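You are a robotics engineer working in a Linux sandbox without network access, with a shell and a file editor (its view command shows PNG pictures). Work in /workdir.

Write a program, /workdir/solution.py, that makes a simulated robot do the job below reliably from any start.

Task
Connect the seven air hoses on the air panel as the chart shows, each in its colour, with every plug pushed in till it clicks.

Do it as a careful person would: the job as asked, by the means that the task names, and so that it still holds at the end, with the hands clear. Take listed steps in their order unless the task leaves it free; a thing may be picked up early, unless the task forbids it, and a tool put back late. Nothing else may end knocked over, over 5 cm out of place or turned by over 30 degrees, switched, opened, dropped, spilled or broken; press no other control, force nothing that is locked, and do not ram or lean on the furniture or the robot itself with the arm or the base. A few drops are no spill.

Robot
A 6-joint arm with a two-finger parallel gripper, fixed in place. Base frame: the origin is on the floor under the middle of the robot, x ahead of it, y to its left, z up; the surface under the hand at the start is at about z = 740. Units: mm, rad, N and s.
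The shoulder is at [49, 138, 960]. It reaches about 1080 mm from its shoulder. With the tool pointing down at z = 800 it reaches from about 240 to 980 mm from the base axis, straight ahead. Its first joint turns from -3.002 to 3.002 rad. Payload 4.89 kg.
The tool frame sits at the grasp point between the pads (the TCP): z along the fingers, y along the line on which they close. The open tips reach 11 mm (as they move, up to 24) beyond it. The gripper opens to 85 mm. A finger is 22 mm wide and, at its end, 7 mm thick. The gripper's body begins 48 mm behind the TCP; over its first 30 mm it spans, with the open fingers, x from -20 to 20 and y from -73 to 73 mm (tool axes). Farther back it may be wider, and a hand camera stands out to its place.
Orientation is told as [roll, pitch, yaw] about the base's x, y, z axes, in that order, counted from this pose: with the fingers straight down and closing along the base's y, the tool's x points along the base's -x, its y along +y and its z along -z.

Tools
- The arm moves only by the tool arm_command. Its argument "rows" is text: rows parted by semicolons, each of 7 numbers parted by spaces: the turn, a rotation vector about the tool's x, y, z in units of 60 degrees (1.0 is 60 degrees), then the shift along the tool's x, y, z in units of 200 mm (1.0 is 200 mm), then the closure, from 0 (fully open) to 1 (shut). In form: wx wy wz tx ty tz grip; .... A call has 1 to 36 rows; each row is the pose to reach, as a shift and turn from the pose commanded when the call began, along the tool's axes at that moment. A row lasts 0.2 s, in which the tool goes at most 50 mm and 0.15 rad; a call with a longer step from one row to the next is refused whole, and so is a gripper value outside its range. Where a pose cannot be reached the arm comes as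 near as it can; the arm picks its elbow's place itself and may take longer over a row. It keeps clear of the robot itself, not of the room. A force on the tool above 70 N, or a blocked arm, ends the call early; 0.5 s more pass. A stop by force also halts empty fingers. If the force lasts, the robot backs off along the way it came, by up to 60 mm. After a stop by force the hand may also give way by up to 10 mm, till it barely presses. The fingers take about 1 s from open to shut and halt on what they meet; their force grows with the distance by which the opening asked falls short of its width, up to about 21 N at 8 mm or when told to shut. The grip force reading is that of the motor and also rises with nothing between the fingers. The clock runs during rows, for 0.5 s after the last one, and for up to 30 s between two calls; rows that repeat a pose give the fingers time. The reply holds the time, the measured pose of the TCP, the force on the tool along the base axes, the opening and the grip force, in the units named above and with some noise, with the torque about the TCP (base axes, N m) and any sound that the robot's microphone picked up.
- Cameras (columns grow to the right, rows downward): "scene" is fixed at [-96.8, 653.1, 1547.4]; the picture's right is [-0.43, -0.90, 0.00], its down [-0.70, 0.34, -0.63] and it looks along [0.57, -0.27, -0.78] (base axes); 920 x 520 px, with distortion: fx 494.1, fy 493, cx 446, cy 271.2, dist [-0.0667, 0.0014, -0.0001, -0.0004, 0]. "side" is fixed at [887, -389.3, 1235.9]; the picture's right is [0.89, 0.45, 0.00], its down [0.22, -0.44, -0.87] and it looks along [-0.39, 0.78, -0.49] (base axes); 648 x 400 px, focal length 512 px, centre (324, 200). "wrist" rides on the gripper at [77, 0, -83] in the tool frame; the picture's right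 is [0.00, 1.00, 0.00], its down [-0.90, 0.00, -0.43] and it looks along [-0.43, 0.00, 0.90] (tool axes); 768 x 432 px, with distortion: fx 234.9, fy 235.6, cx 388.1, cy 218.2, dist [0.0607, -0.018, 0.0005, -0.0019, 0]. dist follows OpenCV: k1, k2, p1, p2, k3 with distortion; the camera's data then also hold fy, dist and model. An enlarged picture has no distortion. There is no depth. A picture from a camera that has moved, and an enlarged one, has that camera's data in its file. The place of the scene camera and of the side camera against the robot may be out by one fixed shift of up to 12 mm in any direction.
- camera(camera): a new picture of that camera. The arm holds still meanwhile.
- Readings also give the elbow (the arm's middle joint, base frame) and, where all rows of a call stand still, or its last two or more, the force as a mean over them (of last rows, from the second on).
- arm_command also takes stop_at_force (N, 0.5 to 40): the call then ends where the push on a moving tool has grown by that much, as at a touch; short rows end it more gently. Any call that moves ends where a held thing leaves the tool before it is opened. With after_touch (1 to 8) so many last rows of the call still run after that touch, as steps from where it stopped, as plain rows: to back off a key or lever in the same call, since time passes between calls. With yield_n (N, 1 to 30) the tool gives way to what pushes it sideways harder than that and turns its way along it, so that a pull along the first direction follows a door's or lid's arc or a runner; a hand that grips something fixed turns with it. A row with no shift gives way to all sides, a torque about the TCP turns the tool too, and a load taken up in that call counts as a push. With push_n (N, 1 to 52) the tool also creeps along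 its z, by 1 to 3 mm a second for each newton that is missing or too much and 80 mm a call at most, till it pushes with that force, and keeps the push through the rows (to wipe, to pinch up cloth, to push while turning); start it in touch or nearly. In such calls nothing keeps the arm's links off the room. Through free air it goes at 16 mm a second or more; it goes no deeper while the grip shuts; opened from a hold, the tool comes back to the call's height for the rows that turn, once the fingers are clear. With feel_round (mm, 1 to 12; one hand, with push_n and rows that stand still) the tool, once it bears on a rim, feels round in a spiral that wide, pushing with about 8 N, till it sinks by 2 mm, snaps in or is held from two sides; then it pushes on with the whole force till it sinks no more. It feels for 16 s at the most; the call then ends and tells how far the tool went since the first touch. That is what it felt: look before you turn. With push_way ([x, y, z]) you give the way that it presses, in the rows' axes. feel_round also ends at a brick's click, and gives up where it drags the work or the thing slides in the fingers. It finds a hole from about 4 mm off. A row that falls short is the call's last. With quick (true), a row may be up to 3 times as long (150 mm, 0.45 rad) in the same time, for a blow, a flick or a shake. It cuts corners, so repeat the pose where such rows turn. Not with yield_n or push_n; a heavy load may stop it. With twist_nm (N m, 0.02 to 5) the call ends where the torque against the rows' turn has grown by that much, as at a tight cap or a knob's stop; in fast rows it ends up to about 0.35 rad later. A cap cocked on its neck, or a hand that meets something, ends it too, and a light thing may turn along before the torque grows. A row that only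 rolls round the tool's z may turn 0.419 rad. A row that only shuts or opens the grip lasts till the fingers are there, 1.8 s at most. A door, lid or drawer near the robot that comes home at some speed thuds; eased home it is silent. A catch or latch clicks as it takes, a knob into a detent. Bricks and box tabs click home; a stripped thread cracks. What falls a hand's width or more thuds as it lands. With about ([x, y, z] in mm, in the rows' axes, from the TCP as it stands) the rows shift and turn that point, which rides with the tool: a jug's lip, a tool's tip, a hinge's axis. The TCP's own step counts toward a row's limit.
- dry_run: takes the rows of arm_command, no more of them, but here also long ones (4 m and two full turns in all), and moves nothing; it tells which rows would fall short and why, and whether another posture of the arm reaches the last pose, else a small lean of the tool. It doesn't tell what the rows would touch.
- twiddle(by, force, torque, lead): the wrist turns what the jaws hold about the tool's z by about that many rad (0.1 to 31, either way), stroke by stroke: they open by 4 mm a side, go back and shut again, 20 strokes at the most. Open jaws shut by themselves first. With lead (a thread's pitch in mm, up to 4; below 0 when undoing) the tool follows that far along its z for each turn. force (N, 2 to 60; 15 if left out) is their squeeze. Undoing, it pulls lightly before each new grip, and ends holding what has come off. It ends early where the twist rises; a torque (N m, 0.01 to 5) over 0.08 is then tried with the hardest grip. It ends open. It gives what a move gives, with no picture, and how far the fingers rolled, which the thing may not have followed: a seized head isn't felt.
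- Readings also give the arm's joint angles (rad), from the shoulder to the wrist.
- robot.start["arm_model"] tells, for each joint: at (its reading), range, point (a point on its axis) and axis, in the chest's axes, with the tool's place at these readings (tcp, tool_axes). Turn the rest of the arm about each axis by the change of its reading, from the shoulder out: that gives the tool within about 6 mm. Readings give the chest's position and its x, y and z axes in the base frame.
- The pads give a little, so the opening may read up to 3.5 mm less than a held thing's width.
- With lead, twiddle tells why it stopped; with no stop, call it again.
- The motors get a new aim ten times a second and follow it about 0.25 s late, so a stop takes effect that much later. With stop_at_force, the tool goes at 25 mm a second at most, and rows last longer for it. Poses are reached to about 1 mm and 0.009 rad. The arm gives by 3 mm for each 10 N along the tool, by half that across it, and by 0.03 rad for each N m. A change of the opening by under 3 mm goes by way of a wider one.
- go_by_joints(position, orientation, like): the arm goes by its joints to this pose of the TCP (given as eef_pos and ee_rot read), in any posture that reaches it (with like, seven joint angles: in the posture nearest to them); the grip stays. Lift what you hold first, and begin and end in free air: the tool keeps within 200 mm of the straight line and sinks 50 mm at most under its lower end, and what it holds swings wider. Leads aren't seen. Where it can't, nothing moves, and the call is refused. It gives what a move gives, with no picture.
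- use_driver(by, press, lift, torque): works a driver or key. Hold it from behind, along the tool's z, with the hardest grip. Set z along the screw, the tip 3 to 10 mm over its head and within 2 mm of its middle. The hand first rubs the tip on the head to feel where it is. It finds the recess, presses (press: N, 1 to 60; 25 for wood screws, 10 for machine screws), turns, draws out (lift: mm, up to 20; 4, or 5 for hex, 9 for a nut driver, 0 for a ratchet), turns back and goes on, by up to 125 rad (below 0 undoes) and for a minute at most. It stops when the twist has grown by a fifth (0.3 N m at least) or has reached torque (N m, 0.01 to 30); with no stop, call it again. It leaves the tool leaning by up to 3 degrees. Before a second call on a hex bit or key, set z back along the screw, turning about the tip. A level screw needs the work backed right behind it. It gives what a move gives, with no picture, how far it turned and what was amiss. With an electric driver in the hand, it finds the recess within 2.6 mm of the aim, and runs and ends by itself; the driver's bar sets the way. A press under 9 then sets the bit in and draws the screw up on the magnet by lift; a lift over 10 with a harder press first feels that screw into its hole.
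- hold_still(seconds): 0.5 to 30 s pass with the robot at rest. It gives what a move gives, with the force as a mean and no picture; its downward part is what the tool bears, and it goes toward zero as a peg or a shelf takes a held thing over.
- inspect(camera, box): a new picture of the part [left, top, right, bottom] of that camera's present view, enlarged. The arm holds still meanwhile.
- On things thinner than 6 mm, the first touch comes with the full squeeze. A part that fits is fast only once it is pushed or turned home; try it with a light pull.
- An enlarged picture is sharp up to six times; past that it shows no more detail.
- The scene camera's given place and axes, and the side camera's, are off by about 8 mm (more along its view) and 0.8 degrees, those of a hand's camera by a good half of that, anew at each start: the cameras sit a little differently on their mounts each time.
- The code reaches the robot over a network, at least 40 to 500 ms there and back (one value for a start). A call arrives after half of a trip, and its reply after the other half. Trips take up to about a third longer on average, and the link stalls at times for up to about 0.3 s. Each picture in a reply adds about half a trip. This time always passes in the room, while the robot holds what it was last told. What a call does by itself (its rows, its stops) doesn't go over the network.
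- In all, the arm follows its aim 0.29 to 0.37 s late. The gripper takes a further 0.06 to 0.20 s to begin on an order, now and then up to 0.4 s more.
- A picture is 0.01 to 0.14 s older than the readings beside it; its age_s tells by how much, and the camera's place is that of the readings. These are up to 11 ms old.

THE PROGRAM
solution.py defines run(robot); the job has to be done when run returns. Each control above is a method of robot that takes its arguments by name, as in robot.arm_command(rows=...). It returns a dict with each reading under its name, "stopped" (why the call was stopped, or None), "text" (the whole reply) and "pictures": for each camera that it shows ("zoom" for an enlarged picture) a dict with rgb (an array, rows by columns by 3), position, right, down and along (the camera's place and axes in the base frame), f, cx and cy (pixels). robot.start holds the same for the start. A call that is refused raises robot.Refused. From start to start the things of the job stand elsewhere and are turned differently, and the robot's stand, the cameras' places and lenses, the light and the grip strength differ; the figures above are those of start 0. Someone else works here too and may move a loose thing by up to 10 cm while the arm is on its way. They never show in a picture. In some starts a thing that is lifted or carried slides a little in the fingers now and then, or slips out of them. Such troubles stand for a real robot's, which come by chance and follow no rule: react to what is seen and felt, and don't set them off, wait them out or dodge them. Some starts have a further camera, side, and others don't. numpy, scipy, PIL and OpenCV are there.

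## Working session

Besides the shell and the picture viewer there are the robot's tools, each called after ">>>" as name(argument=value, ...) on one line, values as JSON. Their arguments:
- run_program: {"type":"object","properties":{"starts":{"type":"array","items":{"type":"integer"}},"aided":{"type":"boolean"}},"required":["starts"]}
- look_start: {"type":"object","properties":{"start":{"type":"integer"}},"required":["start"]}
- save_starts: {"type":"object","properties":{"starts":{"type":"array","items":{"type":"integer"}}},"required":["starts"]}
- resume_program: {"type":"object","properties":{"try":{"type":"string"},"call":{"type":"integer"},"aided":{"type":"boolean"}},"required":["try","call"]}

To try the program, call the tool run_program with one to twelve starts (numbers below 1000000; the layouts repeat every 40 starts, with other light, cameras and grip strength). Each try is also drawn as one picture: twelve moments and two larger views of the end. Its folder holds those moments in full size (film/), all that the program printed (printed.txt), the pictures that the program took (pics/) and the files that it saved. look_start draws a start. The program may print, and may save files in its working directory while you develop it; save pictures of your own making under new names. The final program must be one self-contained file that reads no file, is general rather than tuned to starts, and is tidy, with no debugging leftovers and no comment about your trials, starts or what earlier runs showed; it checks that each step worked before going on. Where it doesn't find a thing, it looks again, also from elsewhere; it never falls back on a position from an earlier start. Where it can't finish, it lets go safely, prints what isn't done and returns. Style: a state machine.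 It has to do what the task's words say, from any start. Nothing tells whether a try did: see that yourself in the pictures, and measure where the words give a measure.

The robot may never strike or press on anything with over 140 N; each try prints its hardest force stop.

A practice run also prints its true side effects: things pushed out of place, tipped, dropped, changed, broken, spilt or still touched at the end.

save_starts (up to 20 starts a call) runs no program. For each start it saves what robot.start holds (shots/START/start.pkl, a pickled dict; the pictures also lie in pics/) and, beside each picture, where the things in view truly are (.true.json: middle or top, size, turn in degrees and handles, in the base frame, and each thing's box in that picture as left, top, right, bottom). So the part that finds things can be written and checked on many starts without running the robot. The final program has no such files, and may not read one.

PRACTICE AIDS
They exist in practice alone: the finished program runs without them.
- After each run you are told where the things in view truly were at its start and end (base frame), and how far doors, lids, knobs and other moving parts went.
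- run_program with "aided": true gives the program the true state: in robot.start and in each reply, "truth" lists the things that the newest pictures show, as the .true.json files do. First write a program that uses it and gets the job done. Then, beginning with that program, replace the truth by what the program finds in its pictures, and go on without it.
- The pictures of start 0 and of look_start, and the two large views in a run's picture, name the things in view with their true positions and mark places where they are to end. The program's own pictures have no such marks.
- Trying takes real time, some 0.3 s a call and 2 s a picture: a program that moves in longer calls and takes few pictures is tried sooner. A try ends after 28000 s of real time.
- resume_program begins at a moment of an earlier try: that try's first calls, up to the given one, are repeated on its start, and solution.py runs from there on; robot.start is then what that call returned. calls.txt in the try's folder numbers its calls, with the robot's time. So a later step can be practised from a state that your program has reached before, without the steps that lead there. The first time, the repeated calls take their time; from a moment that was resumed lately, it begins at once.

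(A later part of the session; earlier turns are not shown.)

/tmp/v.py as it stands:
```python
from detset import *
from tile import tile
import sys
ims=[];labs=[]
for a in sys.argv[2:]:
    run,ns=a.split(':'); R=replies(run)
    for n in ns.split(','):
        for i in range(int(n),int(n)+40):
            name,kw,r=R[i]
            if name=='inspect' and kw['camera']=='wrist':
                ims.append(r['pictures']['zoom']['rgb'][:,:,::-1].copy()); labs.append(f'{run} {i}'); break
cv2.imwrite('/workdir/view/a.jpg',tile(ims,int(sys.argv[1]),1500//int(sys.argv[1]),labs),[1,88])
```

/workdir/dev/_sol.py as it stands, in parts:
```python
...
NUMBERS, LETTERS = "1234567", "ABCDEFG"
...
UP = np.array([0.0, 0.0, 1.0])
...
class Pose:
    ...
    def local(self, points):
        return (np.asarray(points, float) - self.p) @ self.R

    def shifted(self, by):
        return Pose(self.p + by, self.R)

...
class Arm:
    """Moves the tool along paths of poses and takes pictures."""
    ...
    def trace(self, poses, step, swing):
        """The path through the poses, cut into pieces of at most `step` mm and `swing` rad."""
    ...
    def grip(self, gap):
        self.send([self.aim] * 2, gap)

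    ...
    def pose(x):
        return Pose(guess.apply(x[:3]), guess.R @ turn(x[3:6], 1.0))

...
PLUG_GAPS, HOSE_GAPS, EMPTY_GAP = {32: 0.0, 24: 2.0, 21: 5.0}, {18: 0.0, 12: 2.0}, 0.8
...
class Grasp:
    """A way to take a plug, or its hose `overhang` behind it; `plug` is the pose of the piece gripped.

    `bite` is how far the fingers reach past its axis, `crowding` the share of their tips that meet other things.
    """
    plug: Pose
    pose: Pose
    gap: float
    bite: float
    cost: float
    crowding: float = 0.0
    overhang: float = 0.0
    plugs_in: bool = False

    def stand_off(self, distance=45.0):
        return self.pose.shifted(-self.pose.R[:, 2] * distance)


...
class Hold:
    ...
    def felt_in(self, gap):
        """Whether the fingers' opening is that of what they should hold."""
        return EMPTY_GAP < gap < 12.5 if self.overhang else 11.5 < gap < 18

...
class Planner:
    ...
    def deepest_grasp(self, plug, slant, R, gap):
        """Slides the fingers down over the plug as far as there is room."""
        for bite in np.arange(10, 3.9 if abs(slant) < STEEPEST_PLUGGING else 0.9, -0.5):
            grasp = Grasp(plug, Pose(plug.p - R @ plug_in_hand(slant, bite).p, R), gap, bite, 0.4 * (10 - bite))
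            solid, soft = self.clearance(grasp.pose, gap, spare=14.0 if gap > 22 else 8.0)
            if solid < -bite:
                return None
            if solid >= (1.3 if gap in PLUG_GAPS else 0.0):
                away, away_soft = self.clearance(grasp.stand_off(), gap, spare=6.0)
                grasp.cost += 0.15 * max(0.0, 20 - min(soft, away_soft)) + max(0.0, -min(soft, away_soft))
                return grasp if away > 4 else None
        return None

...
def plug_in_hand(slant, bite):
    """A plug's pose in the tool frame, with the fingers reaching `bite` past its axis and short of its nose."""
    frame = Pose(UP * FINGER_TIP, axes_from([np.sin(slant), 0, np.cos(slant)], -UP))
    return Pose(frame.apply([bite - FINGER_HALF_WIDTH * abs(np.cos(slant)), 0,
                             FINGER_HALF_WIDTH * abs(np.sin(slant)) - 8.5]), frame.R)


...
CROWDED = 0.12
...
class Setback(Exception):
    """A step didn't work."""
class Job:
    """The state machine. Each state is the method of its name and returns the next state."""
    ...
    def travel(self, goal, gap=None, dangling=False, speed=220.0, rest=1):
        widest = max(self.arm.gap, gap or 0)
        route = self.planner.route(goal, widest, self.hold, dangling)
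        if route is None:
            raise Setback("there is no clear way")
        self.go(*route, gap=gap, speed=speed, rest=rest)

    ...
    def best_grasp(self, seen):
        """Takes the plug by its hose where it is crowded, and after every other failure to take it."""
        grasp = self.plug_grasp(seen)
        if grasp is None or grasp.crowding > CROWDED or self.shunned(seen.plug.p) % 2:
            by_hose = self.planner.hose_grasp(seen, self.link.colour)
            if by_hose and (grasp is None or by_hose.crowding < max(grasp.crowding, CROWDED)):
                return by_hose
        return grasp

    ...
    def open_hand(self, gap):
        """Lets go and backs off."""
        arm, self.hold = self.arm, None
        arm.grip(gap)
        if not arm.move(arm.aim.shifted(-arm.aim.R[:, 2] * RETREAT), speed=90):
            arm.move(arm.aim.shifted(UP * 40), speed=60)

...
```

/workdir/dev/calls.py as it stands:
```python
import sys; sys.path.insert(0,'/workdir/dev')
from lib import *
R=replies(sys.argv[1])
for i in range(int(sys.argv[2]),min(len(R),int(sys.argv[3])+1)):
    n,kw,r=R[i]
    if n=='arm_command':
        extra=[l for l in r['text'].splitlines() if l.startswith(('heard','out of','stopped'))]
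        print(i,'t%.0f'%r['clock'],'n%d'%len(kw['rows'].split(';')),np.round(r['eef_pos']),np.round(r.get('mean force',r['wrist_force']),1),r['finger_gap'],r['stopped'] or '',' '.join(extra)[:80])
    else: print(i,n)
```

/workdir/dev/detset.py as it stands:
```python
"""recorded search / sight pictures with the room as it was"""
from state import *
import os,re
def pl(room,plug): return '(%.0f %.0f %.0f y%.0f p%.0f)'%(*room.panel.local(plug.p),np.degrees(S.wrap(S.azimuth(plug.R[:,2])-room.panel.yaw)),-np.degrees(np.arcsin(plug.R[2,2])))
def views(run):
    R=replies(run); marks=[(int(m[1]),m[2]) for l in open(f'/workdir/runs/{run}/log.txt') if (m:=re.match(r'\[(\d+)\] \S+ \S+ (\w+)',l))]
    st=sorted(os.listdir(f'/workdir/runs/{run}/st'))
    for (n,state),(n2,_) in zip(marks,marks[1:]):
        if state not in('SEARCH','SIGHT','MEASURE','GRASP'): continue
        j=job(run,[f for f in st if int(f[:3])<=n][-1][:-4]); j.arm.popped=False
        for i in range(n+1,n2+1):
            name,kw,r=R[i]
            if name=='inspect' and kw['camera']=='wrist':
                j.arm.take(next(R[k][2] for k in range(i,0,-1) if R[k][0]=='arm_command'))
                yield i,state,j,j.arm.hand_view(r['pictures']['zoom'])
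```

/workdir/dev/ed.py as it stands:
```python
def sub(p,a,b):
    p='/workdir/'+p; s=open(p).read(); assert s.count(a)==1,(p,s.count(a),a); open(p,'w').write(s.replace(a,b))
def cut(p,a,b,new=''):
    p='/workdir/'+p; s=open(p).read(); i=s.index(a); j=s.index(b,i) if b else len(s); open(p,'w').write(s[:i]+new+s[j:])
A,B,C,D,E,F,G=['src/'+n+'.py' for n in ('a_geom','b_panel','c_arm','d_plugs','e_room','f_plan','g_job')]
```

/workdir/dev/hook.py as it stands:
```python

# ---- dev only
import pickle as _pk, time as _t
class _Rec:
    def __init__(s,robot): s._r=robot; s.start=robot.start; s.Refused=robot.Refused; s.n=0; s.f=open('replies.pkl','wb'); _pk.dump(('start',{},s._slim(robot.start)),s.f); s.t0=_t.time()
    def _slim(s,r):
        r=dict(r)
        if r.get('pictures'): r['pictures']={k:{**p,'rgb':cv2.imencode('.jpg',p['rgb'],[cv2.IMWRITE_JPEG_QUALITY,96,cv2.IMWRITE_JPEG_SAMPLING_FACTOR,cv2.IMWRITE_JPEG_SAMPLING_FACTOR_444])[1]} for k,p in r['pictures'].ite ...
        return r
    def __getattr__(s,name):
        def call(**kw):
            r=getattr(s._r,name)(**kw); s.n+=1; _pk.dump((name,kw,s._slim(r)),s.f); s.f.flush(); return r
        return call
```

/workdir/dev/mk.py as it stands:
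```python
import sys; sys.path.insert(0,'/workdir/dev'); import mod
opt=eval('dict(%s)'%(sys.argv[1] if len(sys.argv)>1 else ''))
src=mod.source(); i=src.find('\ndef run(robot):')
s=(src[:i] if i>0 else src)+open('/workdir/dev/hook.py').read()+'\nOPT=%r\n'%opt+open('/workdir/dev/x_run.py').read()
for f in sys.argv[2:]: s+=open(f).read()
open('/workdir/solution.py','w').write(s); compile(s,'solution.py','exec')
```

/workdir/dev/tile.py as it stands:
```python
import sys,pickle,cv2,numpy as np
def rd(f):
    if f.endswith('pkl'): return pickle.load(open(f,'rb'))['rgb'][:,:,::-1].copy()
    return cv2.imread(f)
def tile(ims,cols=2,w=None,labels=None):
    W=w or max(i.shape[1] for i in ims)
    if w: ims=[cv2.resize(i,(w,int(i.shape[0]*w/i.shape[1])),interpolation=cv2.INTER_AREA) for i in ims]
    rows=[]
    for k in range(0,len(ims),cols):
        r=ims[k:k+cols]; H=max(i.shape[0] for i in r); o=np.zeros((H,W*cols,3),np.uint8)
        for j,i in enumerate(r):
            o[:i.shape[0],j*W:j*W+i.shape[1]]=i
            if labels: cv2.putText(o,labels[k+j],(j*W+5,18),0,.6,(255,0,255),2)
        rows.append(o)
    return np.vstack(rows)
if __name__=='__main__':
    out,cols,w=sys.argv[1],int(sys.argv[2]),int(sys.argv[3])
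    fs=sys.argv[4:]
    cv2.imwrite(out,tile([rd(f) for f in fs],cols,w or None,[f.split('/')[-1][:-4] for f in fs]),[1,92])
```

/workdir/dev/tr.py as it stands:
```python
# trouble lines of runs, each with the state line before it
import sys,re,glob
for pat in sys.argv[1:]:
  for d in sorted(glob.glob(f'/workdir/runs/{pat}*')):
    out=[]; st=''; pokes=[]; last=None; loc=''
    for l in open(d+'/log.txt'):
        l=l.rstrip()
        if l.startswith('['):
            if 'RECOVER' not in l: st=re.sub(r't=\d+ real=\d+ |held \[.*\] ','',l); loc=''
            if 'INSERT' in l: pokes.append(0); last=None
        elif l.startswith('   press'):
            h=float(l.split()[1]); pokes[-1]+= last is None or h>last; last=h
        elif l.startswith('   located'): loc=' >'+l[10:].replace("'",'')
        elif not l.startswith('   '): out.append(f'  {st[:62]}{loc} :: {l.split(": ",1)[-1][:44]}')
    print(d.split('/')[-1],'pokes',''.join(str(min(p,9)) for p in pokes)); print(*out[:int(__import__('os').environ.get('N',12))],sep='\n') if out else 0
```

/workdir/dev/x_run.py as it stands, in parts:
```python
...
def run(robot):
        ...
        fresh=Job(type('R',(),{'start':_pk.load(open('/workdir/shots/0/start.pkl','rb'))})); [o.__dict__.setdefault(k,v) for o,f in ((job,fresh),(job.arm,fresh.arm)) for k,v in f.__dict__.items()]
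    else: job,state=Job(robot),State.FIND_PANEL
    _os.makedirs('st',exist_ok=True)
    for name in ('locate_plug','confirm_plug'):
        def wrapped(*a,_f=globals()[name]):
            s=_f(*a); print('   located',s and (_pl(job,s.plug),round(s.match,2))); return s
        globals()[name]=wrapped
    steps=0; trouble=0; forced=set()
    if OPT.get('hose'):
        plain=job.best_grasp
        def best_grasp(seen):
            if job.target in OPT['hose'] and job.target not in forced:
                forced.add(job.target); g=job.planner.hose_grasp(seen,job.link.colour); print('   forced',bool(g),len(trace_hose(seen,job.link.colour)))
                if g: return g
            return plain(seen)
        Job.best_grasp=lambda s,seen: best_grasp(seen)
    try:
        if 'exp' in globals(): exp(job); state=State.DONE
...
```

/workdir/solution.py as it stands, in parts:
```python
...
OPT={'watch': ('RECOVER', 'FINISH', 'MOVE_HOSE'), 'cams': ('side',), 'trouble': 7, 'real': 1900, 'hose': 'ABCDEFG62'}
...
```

```bash
cd /workdir && python3 dev/tr.py 022 | cut -c1-200; ls runs/022_start41 | grep -v jpg; for r in 41 62 104 77; do grep -h "forced\|overhang [1-9]\|MOVE_HOSE" runs/022_start$r/log.txt | sed 's/t=.* MOVE_HOSE//; s/held \[.*\]//; s/   grasp//; s/crowding/c/; s/overhang/o/; s/False//; s/cost.*//' | tr '\n' ' ' | sed 's/   forced/\n/g' | cut -c1-200; echo; done
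```

```text
022_start104 pokes 11211111112111
022_start41 pokes 11111111111111
022_start62 pokes 11111211111111
  [266] MOVE_HOSE 4B slant 90 gap 12.3 :: the fingers have lost their hold
  [286] MOVE_HOSE 4B slant 90 gap 11.9 :: the fingers have lost their hold
022_start77 pokes 11111111111111
calls.txt
film
film.png
log.txt
pics
printed.txt
replies.pkl
solution.py
st

 True 8  gap 18 bite 6.5 c 0.00 o 38.0  [54]  7G  slant 90 gap 3.0 
 True 15  gap 18 bite 7.0 c 0.00 o 38.0  [98]  6E  slant 90 gap 3.2 
 True 9  gap 18 bite 9.5 c 0.00 o 38.0  [173]  5F  slant 110 gap 3.5 
 True 10  gap 18 bite 10.0 c 0.00 o 38.0  [216]  6E  slant 110 gap 3.4 
 True 19  gap 18 bite 6.0 c 0.00 o 38.0  [323]  2C  slant 90 gap 3.1 [375]  1D  slant 90 gap 15.9 
 True 19  gap 18 bite 9.0 c 0.00 o 38.0  [423]  3A  slant 130 gap 3.7 
 True 19  gap 18 bite 1.5 c 0.00 o 38.0  [467]  4B  slant 90 gap 3.8 
 True 12  gap 18 bite 10.0 c 0.00 o 50.0  [509]  1D  slant 70 gap 3.0 [528]  1D  slant 90 gap 16.1 
 True 14  gap 18 bite 10.0 c 0.00 o 38.0  [571]  2C  slant 70 gap 3.7 


 True 9  gap 18 bite 5.0 c 0.00 o 62.0  [55]  7G  slant 70 gap 3.4 
 True 19  gap 18 bite 7.5 c 0.00 o 38.0  [99]  6E  slant 90 gap 3.7 
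 True 9  gap 18 bite 10.0 c 0.00 o 38.0  [174]  5F  slant 70 gap 3.6 
 True 12  gap 18 bite 4.0 c 0.00 o 38.0  [216]  6E  slant 130 gap 3.7 [266]  4B  slant 90 gap 12.3 MOVE_HOSE: the fingers have lost their hold [286]  4B  slant 90 gap 11.9 MOVE_HOSE: the fingers have 
 True 19  gap 18 bite 4.0 c 0.00 o 38.0  [387]  2C  slant 90 gap 4.0 [440]  1D  slant 90 gap 16.0 
 True 12  gap 18 bite 10.0 c 0.00 o 38.0  [488]  3A  slant 90 gap 3.6 
 True 10  gap 18 bite 8.0 c 0.00 o 74.0  [533]  4B  slant 90 gap 3.8 
 True 19  gap 18 bite 10.0 c 0.00 o 86.0  [576]  1D  slant 90 gap 3.5 
 True 13  gap 18 bite 10.0 c 0.00 o 38.0  [621]  2C  slant 90 gap 3.7 

[29]  7G  slant 90 gap 16.0 
 True 11  gap 18 bite 8.0 c 0.00 o 38.0  [74]  7G  slant 70 gap 3.9 [94]  7G  slant 90 gap 15.9 
 True 16  gap 18 bite 5.0 c 0.00 o 38.0  [138]  6E  slant 90 gap 3.8 
 True 8  gap 18 bite 4.5 c 0.00 o 62.0  [220]  5F  slant 70 gap 3.6 
 True 13  gap 18 bite 2.0 c 0.00 o 38.0  [263]  6E  slant 90 gap 4.3 [309]  4B  slant 90 gap 16.2 [360]  3A  slant 90 gap 16.2 
 True 19  gap 18 bite 5.5 c 0.27 o 62.0  [412]  2C  slant 110 gap 4.0 [464]  1D  slant 90 gap 14.9 
 True 16  gap 18 bite 10.0 c 0.00 o 38.0  [511]  3A  slant 90 gap 3.5 
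 True 11  gap 18 bite 8.0 c 0.00 o 38.0  [560]  4B  slant 110 gap 4.2 
 True 14  gap 18 bite 10.0 c 0.00 o 38.0  [602]  1D  slant 70 gap 4.0 [621]  1D  slant 90 gap 16.2 
 True 14  gap 18 bite 8.5 c 0.00 o 38.0  [664]  2C  slant 90 gap 3.6 


 True 10  gap 18 bite 6.0 c 0.00 o 38.0  [54]  7G  slant 130 gap 3.3 
 True 17  gap 18 bite 5.0 c 0.00 o 38.0  [98]  6E  slant 90 gap 3.5 
 True 9  gap 18 bite 8.0 c 0.00 o 38.0  [172]  5F  slant 90 gap 3.1 
 True 13  gap 18 bite 3.5 c 0.00 o 38.0  [215]  6E  slant 130 gap 3.7 [292]  3A  slant 90 gap 15.8 
 True 19  gap 18 bite 5.5 c 0.00 o 38.0  [343]  2C  slant 90 gap 3.5 
 True 13  gap 18 bite 9.0 c 0.00 o 38.0  [422]  3A  slant 70 gap 4.0 
 True 10  gap 18 bite 10.0 c 0.00 o 74.0  [466]  4B  slant 90 gap 3.6 
 True 14  gap 18 bite 10.0 c 0.00 o 74.0  [508]  1D  slant 90 gap 3.6 
 True 13  gap 18 bite 10.0 c 0.00 o 38.0  [550]  2C  slant 90 gap 3.5 
```

```bash
cd /workdir && python3 dev/tile.py view/a.jpg 2 750 runs/022_start*/w*_FINISH_side.jpg
```

```text
(no output)
```

View /workdir/view/a.jpg

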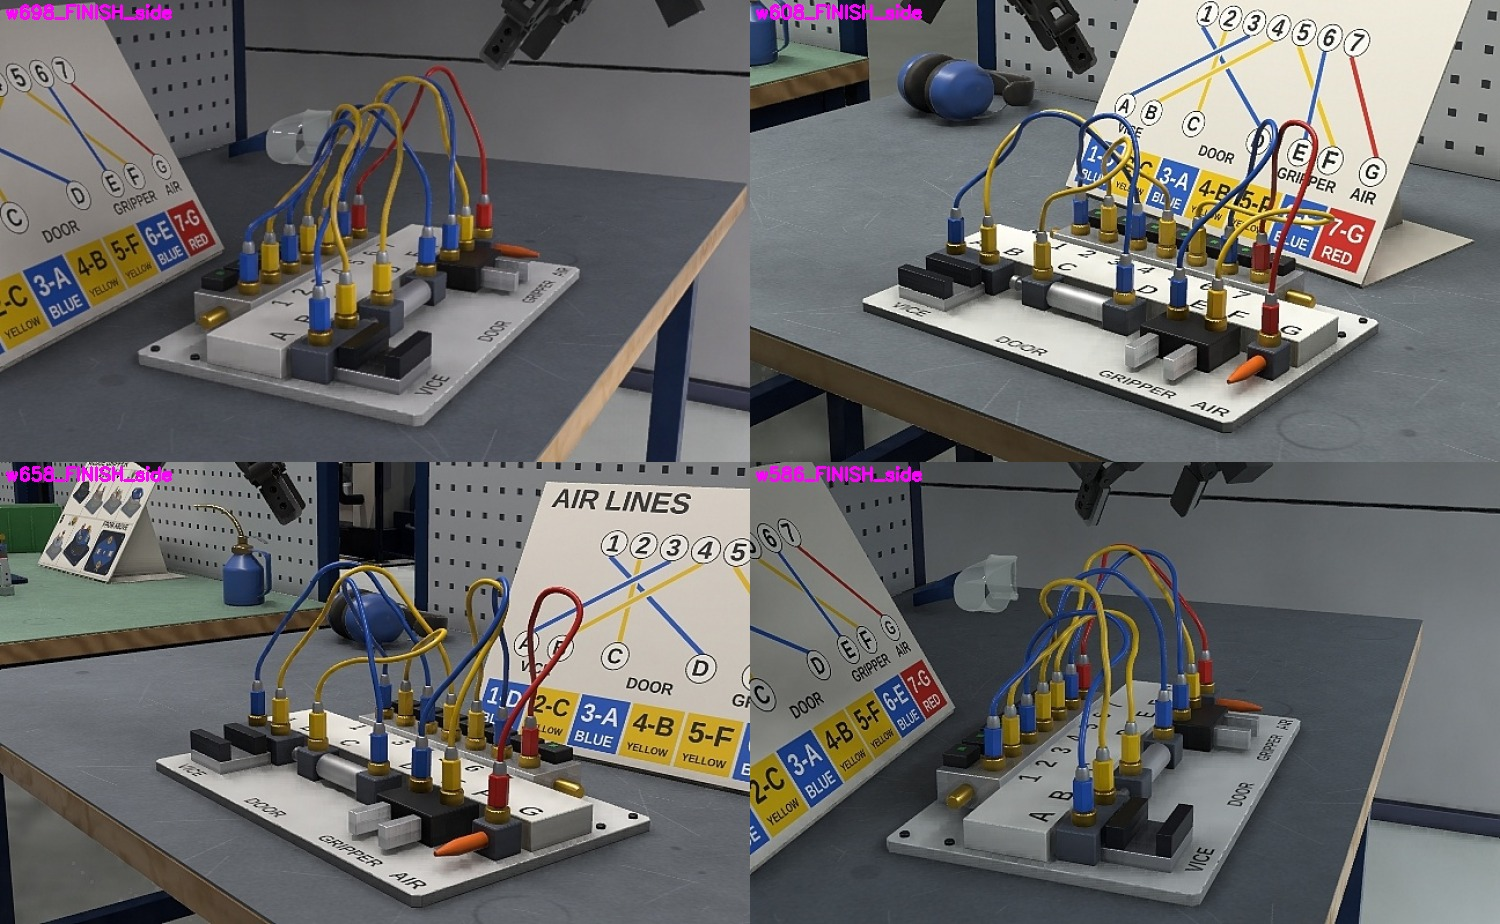

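```bash
cd /workdir && awk '/^\[25[0-9]\]/{p=1} /^\[32[0-9]\]/{p=0} p' runs/022_start62/log.txt | cut -c1-150 | grep -v press | head -48; python3 dev/calls.py 022_start62 262 270 | cut -c1-200; dev/py /tmp/v.py 4 022_start62:257,259,261,277,279,281,295,299 && cp view/a.jpg /tmp/r1.jpg; ls runs/022_start62/w2*
```

```text
[251] t=512 real=451 NEXT_HOSE 6E 
[251] t=512 real=451 SEARCH 4B 
[254] t=518 real=457 SIGHT 4B 
[256] t=523 real=460 MEASURE 4B 
   located ('(-224.9 120.4 7.2) yaw 3 pitch 4', np.float64(0.94))
[258] t=527 real=464 GRASP 4B (-224.9 120.4 7.2) yaw 3 pitch 4 m0.94
   located ('(-225.0 119.8 7.0) yaw -0 pitch -0', np.float64(0.89))
   grasp gap 32 bite 3.0 crowding 0.00 overhang 0.0 cost 6.4 False
   bite 2.6 [0.  0.3 0.2]
[266] t=544 real=474 MOVE_HOSE 4B held [ 3.07 -0.   24.25] slant 90 gap 12.3
MOVE_HOSE: the fingers have lost their hold
[268] t=546 real=477 RECOVER 4B held [ 3.07 -0.   24.25] slant 90 gap 0.1
[272] t=552 real=481 SEARCH 4B 
[275] t=558 real=486 SIGHT 4B 
[277] t=562 real=488 MEASURE 4B 
   located ('(-224.6 165.3 6.2) yaw -0 pitch -0', np.float64(0.86))
[279] t=566 real=492 GRASP 4B (-224.6 165.3 6.2) yaw -0 pitch -0 m0.86
   located ('(-223.9 164.2 7.0) yaw -0 pitch -0', np.float64(0.84))
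   grasp gap 32 bite 1.5 crowding 0.00 overhang 0.0 cost 8.8 False
   bite 1.4 [-0.2 -0.3  0. ]
[286] t=581 real=503 MOVE_HOSE 4B held [ 2.34  0.   25.07] slant 90 gap 11.9
MOVE_HOSE: the fingers have lost their hold
[288] t=584 real=505 RECOVER 4B held [ 2.34  0.   25.07] slant 90 gap 0.1
[292] t=590 real=511 SEARCH 4B 
[295] t=595 real=515 SIGHT 4B 
[297] t=599 real=519 MEASURE 4B 
   located ('(-224.7 120.6 6.1) yaw -0 pitch 0', np.float64(0.89))
[299] t=603 real=522 GRASP 4B (-224.7 120.6 6.1) yaw -0 pitch 0 m0.89
   grasp gap 18 bite 4.5 crowding 0.05 overhang 38.0 cost 8.4 False
   bite 3.7 [ 0.1 -0.4  0.1]
[305] t=617 real=531 MOVE_HOSE 4B held [ 2.09 -0.   23.51] slant 110 gap 3.7
[312] t=638 real=559 SIGHT 4B 
[315] t=645 real=564 MEASURE 4B 
   located ('(-291.8 -130.6 6.8) yaw 18 pitch -1', np.float64(0.91))
[317] t=650 real=567 GRASP 4B (-291.8 -130.6 6.8) yaw 18 pitch -1 m0.91
   located ('(-291.7 -131.4 7.0) yaw 18 pitch -0', np.float64(0.9))
   grasp gap 32 bite 6.0 crowding 0.00 overhang 0.0 cost 1.6 True
   bite 5.3 [-0.8  0.   0. ]
262 t538 n2 [652. 693. 793.] [-0.1  0.9  0. ] 32.4  
263 t540 n2 [654. 693. 780.] [ 0.2 -0.3  1. ] 32.4  
264 t541 n1 [656. 695. 773.] [0.3 0.2 0.9] 32.4  
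265 t542 n2 [656. 695. 770.] [0.  0.3 0.2] 32.4  
266 t544 n2 [655. 695. 772.] [-0.5 -0.6  2.4] 12.3  
267 inspect
268 t546 n18 [649. 688. 790.] [-0.1 -0.4  2.7] 0.1 stopped in row 4: the held thing left the tool; the commanded pose is now the measured one stopped in row 4: the held thing left the tool; the comman
269 inspect
270 t548 n2 [648. 688. 788.] [-0.  -0.2  0.3] 0.1  
runs/022_start62/w216_MOVE_HOSE_side.jpg
runs/022_start62/w266_MOVE_HOSE_side.jpg
runs/022_start62/w268_RECOVER_side.jpg
runs/022_start62/w286_MOVE_HOSE_side.jpg
runs/022_start62/w288_RECOVER_side.jpg
```

View /workdir/view/a.jpg

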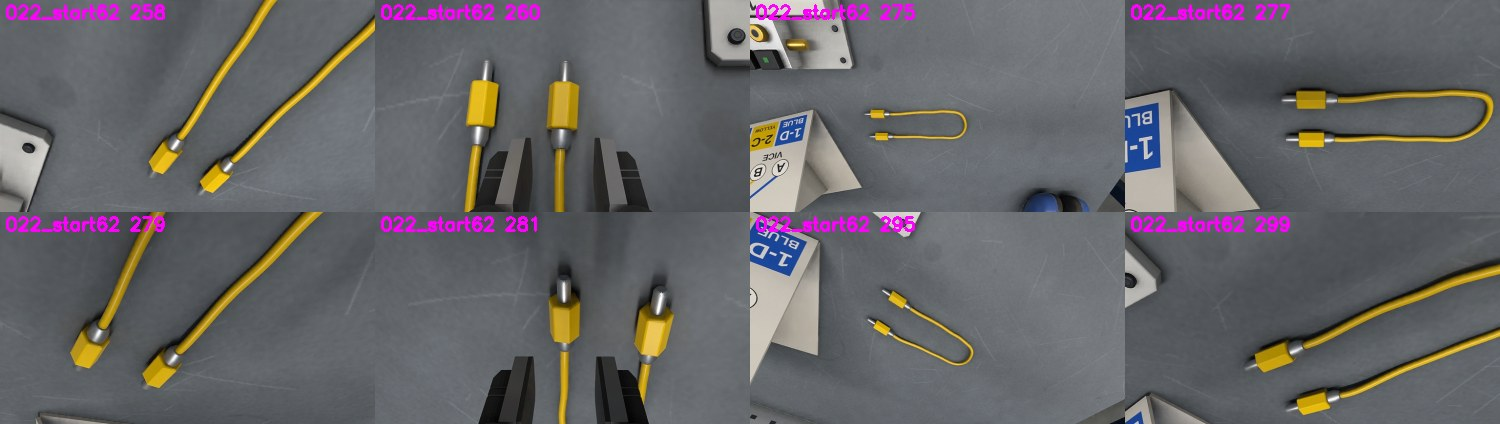

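```bash
cd /workdir && dev/py - <<'EOF'
from ed import *
sub(F,"""            grasp = Grasp(plug, Pose(plug.p - R @ plug_in_hand(slant, bite).p, R), gap, bite, 0.4 * (10 - bite))
""","""            shallow = 0.4 * (10 - bite) + (3.0 if gap in PLUG_GAPS else 0.5) * max(0.0, 4.5 - bite)
            grasp = Grasp(plug, Pose(plug.p - R @ plug_in_hand(slant, bite).p, R), gap, bite, shallow)
""")
sub(F,"else 11.5 < gap < 18","else 12.8 < gap < 18")
sub(G,"""        \"\"\"Takes the plug by its hose where it is crowded, and after every other failure to take it.\"\"\"""","""        \"\"\"Takes the plug by its hose where it is hard to get at, and after every other failure to take it.\"\"\"""")
sub(G,"if grasp is None or grasp.crowding > CROWDED or self","if grasp is None or grasp.crowding > CROWDED or grasp.bite < 3.5 or self")
sub('dev/x_run.py',"    if OPT.get('hose'):\n","""    if OPT.get('inject'):
        rng=np.random.default_rng(int(abs(robot.start['eef_pos'][0]*10+robot.start['wrist_force'][0]*1000))+OPT['inject']); pick=lambda s,n: list(rng.choice(list(s),n,replace=False))
        drops=pick('1234567',2)+pick('ABCDEFG',2); jams=pick('1234567',1)+pick('ABCDEFG',1); pops=pick('ABCDEF',1); unplug=pick('75',1); print('   inject',drops,jams,pops,unplug)
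        carry,insert,release,move=Job.carry,Job.insert,Job.release,Arm.move; kept={}
        def carry2(s):
            if s.target in drops:
                drops.remove(s.target); left=[int(rng.integers(1,2) if s.tether else rng.integers(0,3))]
                def move2(a,*poses,**kw):
                    left[0]-=1
                    if left[0]>=0: return move(a,*poses,**kw)
                    path=a.trace([a.aim,*poses],20,0.1); k=max(2,int(len(path)*rng.uniform(0.2,1))); Arm.move=move; a.move(*path[1:k],**kw); a.grip(40); a.grip(0)
                    print('   DROPPED',s.target,s.room.panel.local(a.pose.p).round()); return False
                Arm.move=move2
            try: return carry(s)
            finally: Arm.move=move
        def insert2(s):
            if s.target in jams: jams.remove(s.target); raise Setback('staged jam')
            return insert(s)
        def release2(s):
            a=s.arm; t=s.target; kept[t]=a.aim
            if t in pops:
                pops.remove(t); a.move(a.aim.shifted(UP*45),speed=40); a.move(a.aim.shifted(s.room.panel.R@[rng.uniform(-30,30),rng.uniform(-40,0),0])); print('   POPPED',t,a.popped)
            nxt=release(s)
            if t in LETTERS and s.link.number in unplug and not a.popped:
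                unplug.clear(); p=kept[s.link.number].shifted(UP*3); s.travel(p.shifted(-p.R[:,2]*45),gap=24); a.move(p,speed=40); a.grip(0); a.move(p.shifted(UP*45),speed=40)
                a.move(a.aim.shifted(s.room.panel.R@[rng.uniform(-50,-10),rng.uniform(-30,10),0])); s.open_hand(30); print('   UNPLUGGED',s.link.number,a.popped)
            return nxt
        Job.carry,Job.insert,Job.release=carry2,insert2,release2
    if OPT.get('hose'):
""")
EOF
python3 dev/mk.py "watch=('RECOVER','FINISH','CHECK'),cams=('side','scene'),trouble=22,real=2400,inject=1"
```

```text
(no output)
```

>>> run_program(starts=[43,45,63,68])

```text
start 43: the program ran to its end; ended at 2059 s after 1010 calls; force stops 0; side effects: none; picture: runs/023_start43/film.png
truly, at the start (base frame, mm): blue air hose middle [365.0, 670.0, 744.0]; blue hose plug middle [426.0, 593.0, 747.0], turned 146.0 degrees; blue hose plug middle [454.0, 627.0, 747.0], turned 140.0 degrees; yellow air hose middle [878.0, 150.0, 744.0]; yellow hose plug middle [782.0, 166.0, 747.0], turned 164.0 degrees; yellow hose plug middle [799.0, 206.0, 747.0], turned 154.0 degrees; blue air hose middle [781.0, 46.0, 744.0]; blue hose plug middle [689.0, 81.0, 747.0], turned 150.0 degrees; blue hose plug middle [713.0, 117.0, 747.0], turned 147.0 degrees; yellow air hose middle [232.0, 588.0, 745.0]; yellow hose plug middle [285.0, 497.0, 747.0], turned -174.0 degrees; yellow hose plug middle [307.0, 537.0, 747.0], turned -178.0 degrees; yellow air hose middle [447.0, 731.0, 744.0]; yellow hose plug middle [492.0, 644.0, 747.0], turned 139.0 degrees; yellow hose plug middle [525.0, 672.0, 747.0], turned 124.0 degrees; blue air hose middle [1004.0, 293.0, 744.0]
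truly, at the end (base frame, mm): blue air hose middle [684.0, 343.0, 888.0]; blue hose plug middle [650.0, 315.0, 797.0], turned 21.0 degrees; blue hose plug middle [711.0, 403.0, 802.0], turned 125.0 degrees; yellow air hose middle [591.0, 446.0, 851.0]; yellow hose plug middle [499.0, 466.0, 797.0], turned -44.0 degrees; yellow hose plug middle [615.0, 499.0, 801.0], turned 65.0 degrees; blue air hose middle [633.0, 430.0, 840.0]; blue hose plug middle [610.0, 355.0, 797.0], turned 105.0 degrees; blue hose plug middle [591.0, 523.0, 802.0], turned -55.0 degrees; yellow air hose middle [590.0, 430.0, 887.0]; yellow hose plug middle [545.0, 421.0, 798.0], turned -5.0 degrees; yellow hose plug middle [663.0, 451.0, 802.0], turned 123.0 degrees; yellow air hose middle [726.0, 342.0, 824.0]; yellow hose plug middle [687.0, 427.0, 801.0], turned 126.0 degrees; yellow hose plug middle [676.0, 289.0, 797.0], turned -135.0 degrees; blue air hose middle [551.0, 436.0, 831.0]
plugged 1234567ABCDEFG clock 2058.8 real 2134

start 45: the program ran to its end; ended at 1288 s after 725 calls; force stops 0; side effects: none; picture: runs/023_start45/film.png
truly, at the start (base frame, mm): blue air hose middle [496.0, 629.0, 744.0]; blue hose plug middle [551.0, 547.0, 747.0], turned 141.0 degrees; blue hose plug middle [581.0, 579.0, 747.0], turned 136.0 degrees; yellow air hose middle [943.0, 96.0, 746.0]; yellow hose plug middle [883.0, 171.0, 747.0], turned 30.0 degrees; yellow hose plug middle [919.0, 193.0, 747.0], turned 55.0 degrees; blue air hose middle [937.0, 28.0, 745.0]; blue hose plug middle [843.0, 58.0, 747.0], turned 143.0 degrees; blue hose plug middle [866.0, 95.0, 747.0], turned -31.0 degrees; yellow air hose middle [375.0, 549.0, 744.0]; yellow hose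 plug middle [401.0, 454.0, 747.0], turned 127.0 degrees; yellow hose plug middle [440.0, 475.0, 747.0], turned 112.0 degrees; yellow air hose middle [537.0, 701.0, 744.0]; yellow hose plug middle [590.0, 617.0, 747.0], turned 144.0 degrees; yellow hose plug middle [621.0, 648.0, 747.0], turned 128.0 degrees; blue air hose middle [1045.0, 143.0, 744.0]
truly, at the end (base frame, mm): blue air hose middle [771.0, 360.0, 873.0]; blue hose plug middle [817.0, 368.0, 802.0], turned 126.0 degrees; blue hose plug middle [755.0, 281.0, 797.0], turned 1.0 degrees; yellow air hose middle [633.0, 431.0, 814.0]; yellow hose plug middle [721.0, 464.0, 802.0], turned -55.0 degrees; yellow hose plug middle [555.0, 521.0, 755.0], turned 166.0 degrees; blue air hose middle [670.0, 385.0, 821.0]; blue hose plug middle [546.0, 428.0, 781.0], turned 45.0 degrees; blue hose plug middle [745.0, 440.0, 801.0], turned -54.0 degrees; yellow air hose middle [666.0, 387.0, 795.0]; yellow hose plug middle [581.0, 276.0, 748.0], turned 152.0 degrees; yellow hose plug middle [769.0, 416.0, 801.0], turned 65.0 degrees; yellow air hose middle [810.0, 317.0, 820.0]; yellow hose plug middle [793.0, 392.0, 801.0], turned -130.0 degrees; yellow hose plug middle [782.0, 253.0, 796.0], turned -75.0 degrees; blue air hose middle [629.0, 421.0, 809.0]
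plugged 123456EFG clock 1287.6 real 1486

start 63: the program ran to its end; ended at 1380 s after 709 calls; force stops 0; side effects: none; picture: runs/023_start63/film.png
truly, at the start (base frame, mm): blue air hose middle [380.0, 784.0, 744.0]; blue hose plug middle [447.0, 713.0, 747.0], turned 151.0 degrees; blue hose plug middle [472.0, 750.0, 747.0], turned 145.0 degrees; yellow air hose middle [860.0, 232.0, 744.0]; yellow hose plug middle [808.0, 315.0, 747.0], turned 116.0 degrees; yellow hose plug middle [849.0, 330.0, 747.0], turned 105.0 degrees; blue air hose middle [803.0, 182.0, 744.0]; blue hose plug middle [717.0, 230.0, 747.0], turned 141.0 degrees; blue hose plug middle [747.0, 263.0, 747.0], turned 138.0 degrees; yellow air hose middle [307.0, 642.0, 744.0]; yellow hose plug middle [364.0, 561.0, 747.0], turned 146.0 degrees; yellow hose plug middle [393.0, 594.0, 747.0], turned 131.0 degrees; yellow air hose middle [489.0, 836.0, 744.0]; yellow hose plug middle [549.0, 757.0, 747.0], turned 149.0 degrees; yellow hose plug middle [577.0, 791.0, 747.0], turned 133.0 degrees; blue air hose middle [984.0, 294.0, 744.0]
truly, at the end (base frame, mm): blue air hose middle [728.0, 446.0, 885.0]; blue hose plug middle [684.0, 422.0, 797.0], turned 45.0 degrees; blue hose plug middle [747.0, 509.0, 801.0], turned 126.0 degrees; yellow air hose middle [599.0, 533.0, 875.0]; yellow hose plug middle [579.0, 526.0, 797.0], turned 13.0 degrees; yellow hose plug middle [650.0, 605.0, 801.0], turned -46.0 degrees; blue air hose middle [598.0, 559.0, 869.0]; blue hose plug middle [505.0, 601.0, 797.0], turned 15.0 degrees; blue hose plug middle [675.0, 581.0, 801.0], turned 4.0 degrees; yellow air hose middle [723.0, 460.0, 885.0]; yellow hose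 plug middle [711.0, 395.0, 797.0], turned 55.0 degrees; yellow hose plug middle [723.0, 533.0, 801.0], turned -115.0 degrees; yellow air hose middle [620.0, 540.0, 880.0]; yellow hose plug middle [698.0, 558.0, 801.0], turned 126.0 degrees; yellow hose plug middle [535.0, 572.0, 798.0], turned -146.0 degrees; blue air hose middle [611.0, 540.0, 866.0]
plugged 1234567ABCDEFG clock 1379.9 real 1473

start 68: the program ran to its end; ended at 2151 s after 1120 calls; force stops 0; side effects: ap blue hose2 a is still touched; picture: runs/023_start68/film.png
truly, at the start (base frame, mm): blue air hose middle [375.0, 621.0, 744.0]; blue hose plug middle [419.0, 534.0, 747.0], turned 157.0 degrees; blue hose plug middle [454.0, 561.0, 747.0], turned 147.0 degrees; yellow air hose middle [853.0, 34.0, 744.0]; yellow hose plug middle [788.0, 107.0, 747.0], turned 125.0 degrees; yellow hose plug middle [827.0, 128.0, 747.0], turned 114.0 degrees; blue air hose middle [695.0, -40.0, 743.0]; blue hose plug middle [650.0, 47.0, 747.0], turned 104.0 degrees; blue hose plug middle [692.0, 58.0, 747.0], turned 51.0 degrees; yellow air hose middle [281.0, 530.0, 746.0]; yellow hose plug middle [279.0, 431.0, 747.0], turned 172.0 degrees; yellow hose plug middle [322.0, 441.0, 747.0], turned -82.0 degrees; yellow air hose middle [441.0, 651.0, 744.0]; yellow hose plug middle [497.0, 569.0, 747.0], turned 122.0 degrees; yellow hose plug middle [525.0, 602.0, 747.0], turned 103.0 degrees; blue air hose middle [942.0, 238.0, 744.0]
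truly, at the end (base frame, mm): blue air hose middle [715.0, 256.0, 845.0]; blue hose plug middle [686.0, 319.0, 783.0], turned -175.0 degrees; blue hose plug middle [649.0, 245.0, 797.0], turned -135.0 degrees; yellow air hose middle [604.0, 335.0, 783.0]; yellow hose plug middle [488.0, 247.0, 750.0], turned 26.0 degrees; yellow hose plug middle [615.0, 428.0, 801.0], turned -56.0 degrees; blue air hose middle [540.0, 458.0, 801.0]; blue hose plug middle [592.0, 453.0, 829.0], turned 156.0 degrees; blue hose plug middle [450.0, 495.0, 750.0], turned 121.0 degrees; yellow air hose middle [664.0, 270.0, 834.0]; yellow hose plug middle [592.0, 179.0, 759.0], turned 33.0 degrees; yellow hose plug middle [663.0, 380.0, 802.0], turned 121.0 degrees; yellow air hose middle [718.0, 272.0, 856.0]; yellow hose plug middle [676.0, 218.0, 797.0], turned 105.0 degrees; yellow hose plug middle [687.0, 356.0, 801.0], turned 125.0 degrees; blue air hose middle [677.0, 272.0, 854.0]
plugged 234567EFG clock 2151.1 real 2416
```

```bash
cd /workdir && for r in 43 45 63 68; do echo == $r; grep -h "inject\|DROPPED\|POPPED\|UNPLUGGED\|^[A-Z_]*:\|come out\|Not done\|dev stop\|NEXT_HOSE" runs/023_start$r/log.txt | sed "s/np.str_//g; s/t=.* NEXT_HOSE.*//" | cut -c1-70 | uniq | tr '\n' '|' | sed 's/| *|/|/g; s/  */ /g'; echo; done
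```

```text
== 43
 inject [('6'), ('2'), ('B'), ('C')] [('7'), ('C')] [('E')] [('7')]|[16] |INSERT: staged jam|[69] | UNPLUGGED 7 True|[100] |The red plug has come out of socket 7|[111] |GRASP: the plug does not lie as it seemed to|SIGHT: the plug is not where it was expected|SEARCH: no loose red plug was found|GRASP: the hand can't get at the plug|[225] |The red plug has come out of socket G|[236] |[264] |[288] | DROPPED 6 [-144. -102. 382.]|CARRY: the fingers have lost their hold|[341] |[368] |CARRY: the fingers have lost their hold|[430] |INSERT: the fingers have lost their hold|GRASP: the fingers missed the plug|INSERT: the plug didn't find the socket| POPPED E True|[576] |The blue plug has come out of socket E|[587] |[629] |[659] |[710] | DROPPED 2 [ -89. -125. 248.]|CARRY: the fingers have lost their hold|NOTE_END: the plug is not where it was expected|[787] |[818] |[841] | DROPPED B [-128. -202. 109.]|CARRY: the fingers have lost their hold|GRASP: the fingers missed the plug|[906] |[930] | DROPPED C [ -30. -170. 86.]|CARRY: the fingers have lost their hold|INSERT: staged jam|[1000] |
== 45
 inject [('5'), ('4'), ('C'), ('D')] [('5'), ('E')] [('A')] [('7')]|[16] |[43] | UNPLUGGED 7 True|[75] |The red plug has come out of socket 7|[86] |INSERT: the fingers have lost their hold|SIGHT: the plug is not where it was expected|SEARCH: no loose red plug was found|SIGHT: the plug is not where it was expected|SEARCH: no loose red plug was found|SIGHT: the plug is not where it was expected|[177] |NOTE_END: the plug is not where it was expected|[209] | DROPPED 5 [ 2. -27. 113.]|CARRY: the fingers have lost their hold|INSERT: staged jam|[287] |[312] |SIGHT: the plug is not where it was expected|INSERT: staged jam|[365] | DROPPED 4 [-23. -26. 114.]|CARRY: the fingers have lost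 their hold|[420] |[472] |[503] |[553] |SIGHT: the plug is not where it was expected|INSERT: the plug didn't find the socket|SIGHT: the plug is not where it was expected| POPPED A True|[676] |The blue plug has come out of socket A|[687] |SIGHT: the plug is not where it was expected|SEARCH: no loose red plug was found|dev stop|
== 63
 inject [('5'), ('3'), ('C'), ('D')] [('1'), ('A')] [('B')] [('5')]|[16] |[44] |[68] |[100] | DROPPED 5 [-133. -204. 378.]|CARRY: the fingers have lost their hold|[150] | UNPLUGGED 5 True|[182] |The yellow plug has come out of socket 5|[193] |[234] |[258] |[307] | DROPPED 3 [-58. -18. 110.]|CARRY: the fingers have lost their hold|[363] |[399] |INSERT: staged jam|[476] |INSERT: staged jam|[522] | POPPED B True|[548] |The yellow plug has come out of socket B|[559] |[582] | DROPPED D [ -66. -178. 110.]|CARRY: the fingers have lost their hold|[629] |SIGHT: the plug is not where it was expected| DROPPED C [ -21. -144. 106.]|CARRY: the fingers have lost their hold|[699] |
== 68
 inject [('6'), ('5'), ('E'), ('C')] [('7'), ('A')] [('A')] [('7')]|[16] |INSERT: staged jam|[87] | UNPLUGGED 7 True|[118] |The red plug has come out of socket 7|[129] |[154] | DROPPED 6 [ 51. -7. 107.]|CARRY: the fingers have lost their hold|[179] |The red plug has come out of socket 7|[190] |[255] |[287] | DROPPED 5 [-269. 14. 353.]|CARRY: the fingers have lost their hold|[335] |[359] | DROPPED E [ 102. -207. 110.]|CARRY: the fingers have lost their hold|[406] |[436] |[467] |[498] |SIGHT: the plug is not where it was expected|CARRY: the fingers have lost their hold|SIGHT: the plug is not where it was expected|MEASURE: the plug could not be seen from a second side|[590] |INSERT: staged jam| POPPED A True|[638] |The blue plug has come out of socket A|[649] |INSERT: the plug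 didn't find the socket|NOTE_END: the plug is not where it was expected|[800] |The blue plug has come out of socket 3|[810] |INSERT: the plug didn't find the socket|[1024] |The blue plug has come out of socket 1|[1035] |SIGHT: the plug is not where it was expected|GRASP: the hand can't get at the plug|MOVE_HOSE: the fingers have lost their hold|dev stop|
```

```bash
cd /workdir && awk '/^\[75\]/{p=1} /^\[209\]/{p=0} p' runs/023_start45/log.txt | grep -v "check\|RECOVER" | sed 's/t=[0-9]* real=[0-9]* //; s/np.float64//' | cut -c1-130 | head -60; ls runs/023_start45/w*side.jpg | sed 's/.*\///; s/_side.jpg//' | tr '\n' ' '
```

```text
[75] NEXT_HOSE 7G 
[75] CHECK 7G 
The red plug has come out of socket 7
   free [102.  -0.  49.]
[86] NEXT_HOSE 7G 
[86] SIGHT 7G 
[88] MEASURE 7G 
   located ('(74.4 -34.4 42.2) yaw 168 pitch -11', (0.96))
[90] GRASP 7G (74.4 -34.4 42.2) yaw 168 pitch -11 m0.96
   located ('(76.6 -34.0 43.0) yaw 159 pitch 5', (0.84))
   grasp gap 32 bite 4.0 crowding 0.02 overhang 0.0 cost 4.6 True
   bite 4.1 [ 0.1 -0.1  0.7]
[97] CARRY 7G held [-3.38  0.   26.25] slant 45 gap 15.8
[99] INSERT 7G held [-3.38  0.   26.25] slant 45 gap 14.9
   press 13 [ 0.7 -0.2 12.9] [0.3 0.5 0.2] False
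   press 6 [0.1 0.5 5.3] [-0.1 -0.4 -0.1] False
   press 2.5 [-0.2  0.4  3.2] [-0.06  0.09 -0.58] False
INSERT: the fingers have lost their hold
[108] SEARCH 7G 
[111] SIGHT 7G 
SIGHT: the plug is not where it was expected
[115] SEARCH 7G 
SEARCH: no loose red plug was found
[127] SEARCH 7G 
SEARCH: no loose red plug was found
[139] SEARCH 7G 
[141] SIGHT 7G 
SIGHT: the plug is not where it was expected
[145] SEARCH 7G 
SEARCH: no loose red plug was found
[157] SEARCH 7G 
[163] SIGHT 7G 
SIGHT: the plug is not where it was expected
[167] SEARCH 7G 
[173] SIGHT 7G 
SIGHT: the plug is not where it was expected
[177] SEARCH 7G 
   free [ 75. -35.  42.]
[177] NEXT_HOSE 7G 
[177] SEARCH 6E 
[179] SIGHT 6E 
[181] MEASURE 6E 
   located ('(-249.3 -61.8 6.9) yaw 2 pitch 1', (0.92))
[183] GRASP 6E (-249.3 -61.8 6.9) yaw 2 pitch 1 m0.92
   located ('(-248.9 -62.1 7.0) yaw 2 pitch -0', (0.9))
   grasp gap 32 bite 6.0 crowding 0.00 overhang 0.0 cost 1.6 True
   bite 5.5 [ 0.2 -0.6  0.3]
[190] CARRY 6E held [-1.95 -0.   25.52] slant 45 gap 16.0
[194] INSERT 6E held [-1.95 -0.   25.52] slant 45 gap 16.0
   press 13 [-0.  -0.8 12. ] [ 0.8  0.3 -0.5] False
   press 6 [0.2 0.3 7.1] [ 0.1 -0.1 -0.1] False
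   press 2.5 [0.3 0.2 2.6] [ 0.01 -0.17 -0.21] False
   press -4 [-0.3  0.3 -3.3] [-0.06 -0.81  2.93] False
   press -8 [-0.5  0.1 -6.7] [-0.28 -0.54  4.22] False
   press -12 [-0.6  0.4 -7.6] [-1.43 -0.8   8.46] False
   press -16 [ -0.2   0.2 -11.5] [-2.1   0.15  9.37] True
[201] RELEASE 6E held [-1.95 -0.   25.52] slant 45 gap 16.0
[204] NOTE_END 6E 
NOTE_END: the plug is not where it was expected
   free [  -7. -240.    0.]
w075_CHECK w103_RECOVER w113_RECOVER w125_RECOVER w137_RECOVER w143_RECOVER w155_RECOVER w165_RECOVER w175_RECOVER w207_RECOVER w228_RECOVER w252_RECOVER w315_RECOVER w332_RECOVER w385_RECOVER w555_RECOVER w563_RECOVER w625_RECOVER w637_RECOVER w676_CHECK w689_RECOVER w699_RECOVER w705_RECOVER w711_RECOVER w723_RECOVER 
```

```bash
cd /workdir && python3 dev/tile.py view/a.jpg 3 500 $(ls runs/023_start45/w*side.jpg | sed -n '1p;2p;3p;8p;9p;11p;14p;15p;17p')
```

```text
(no output)
```

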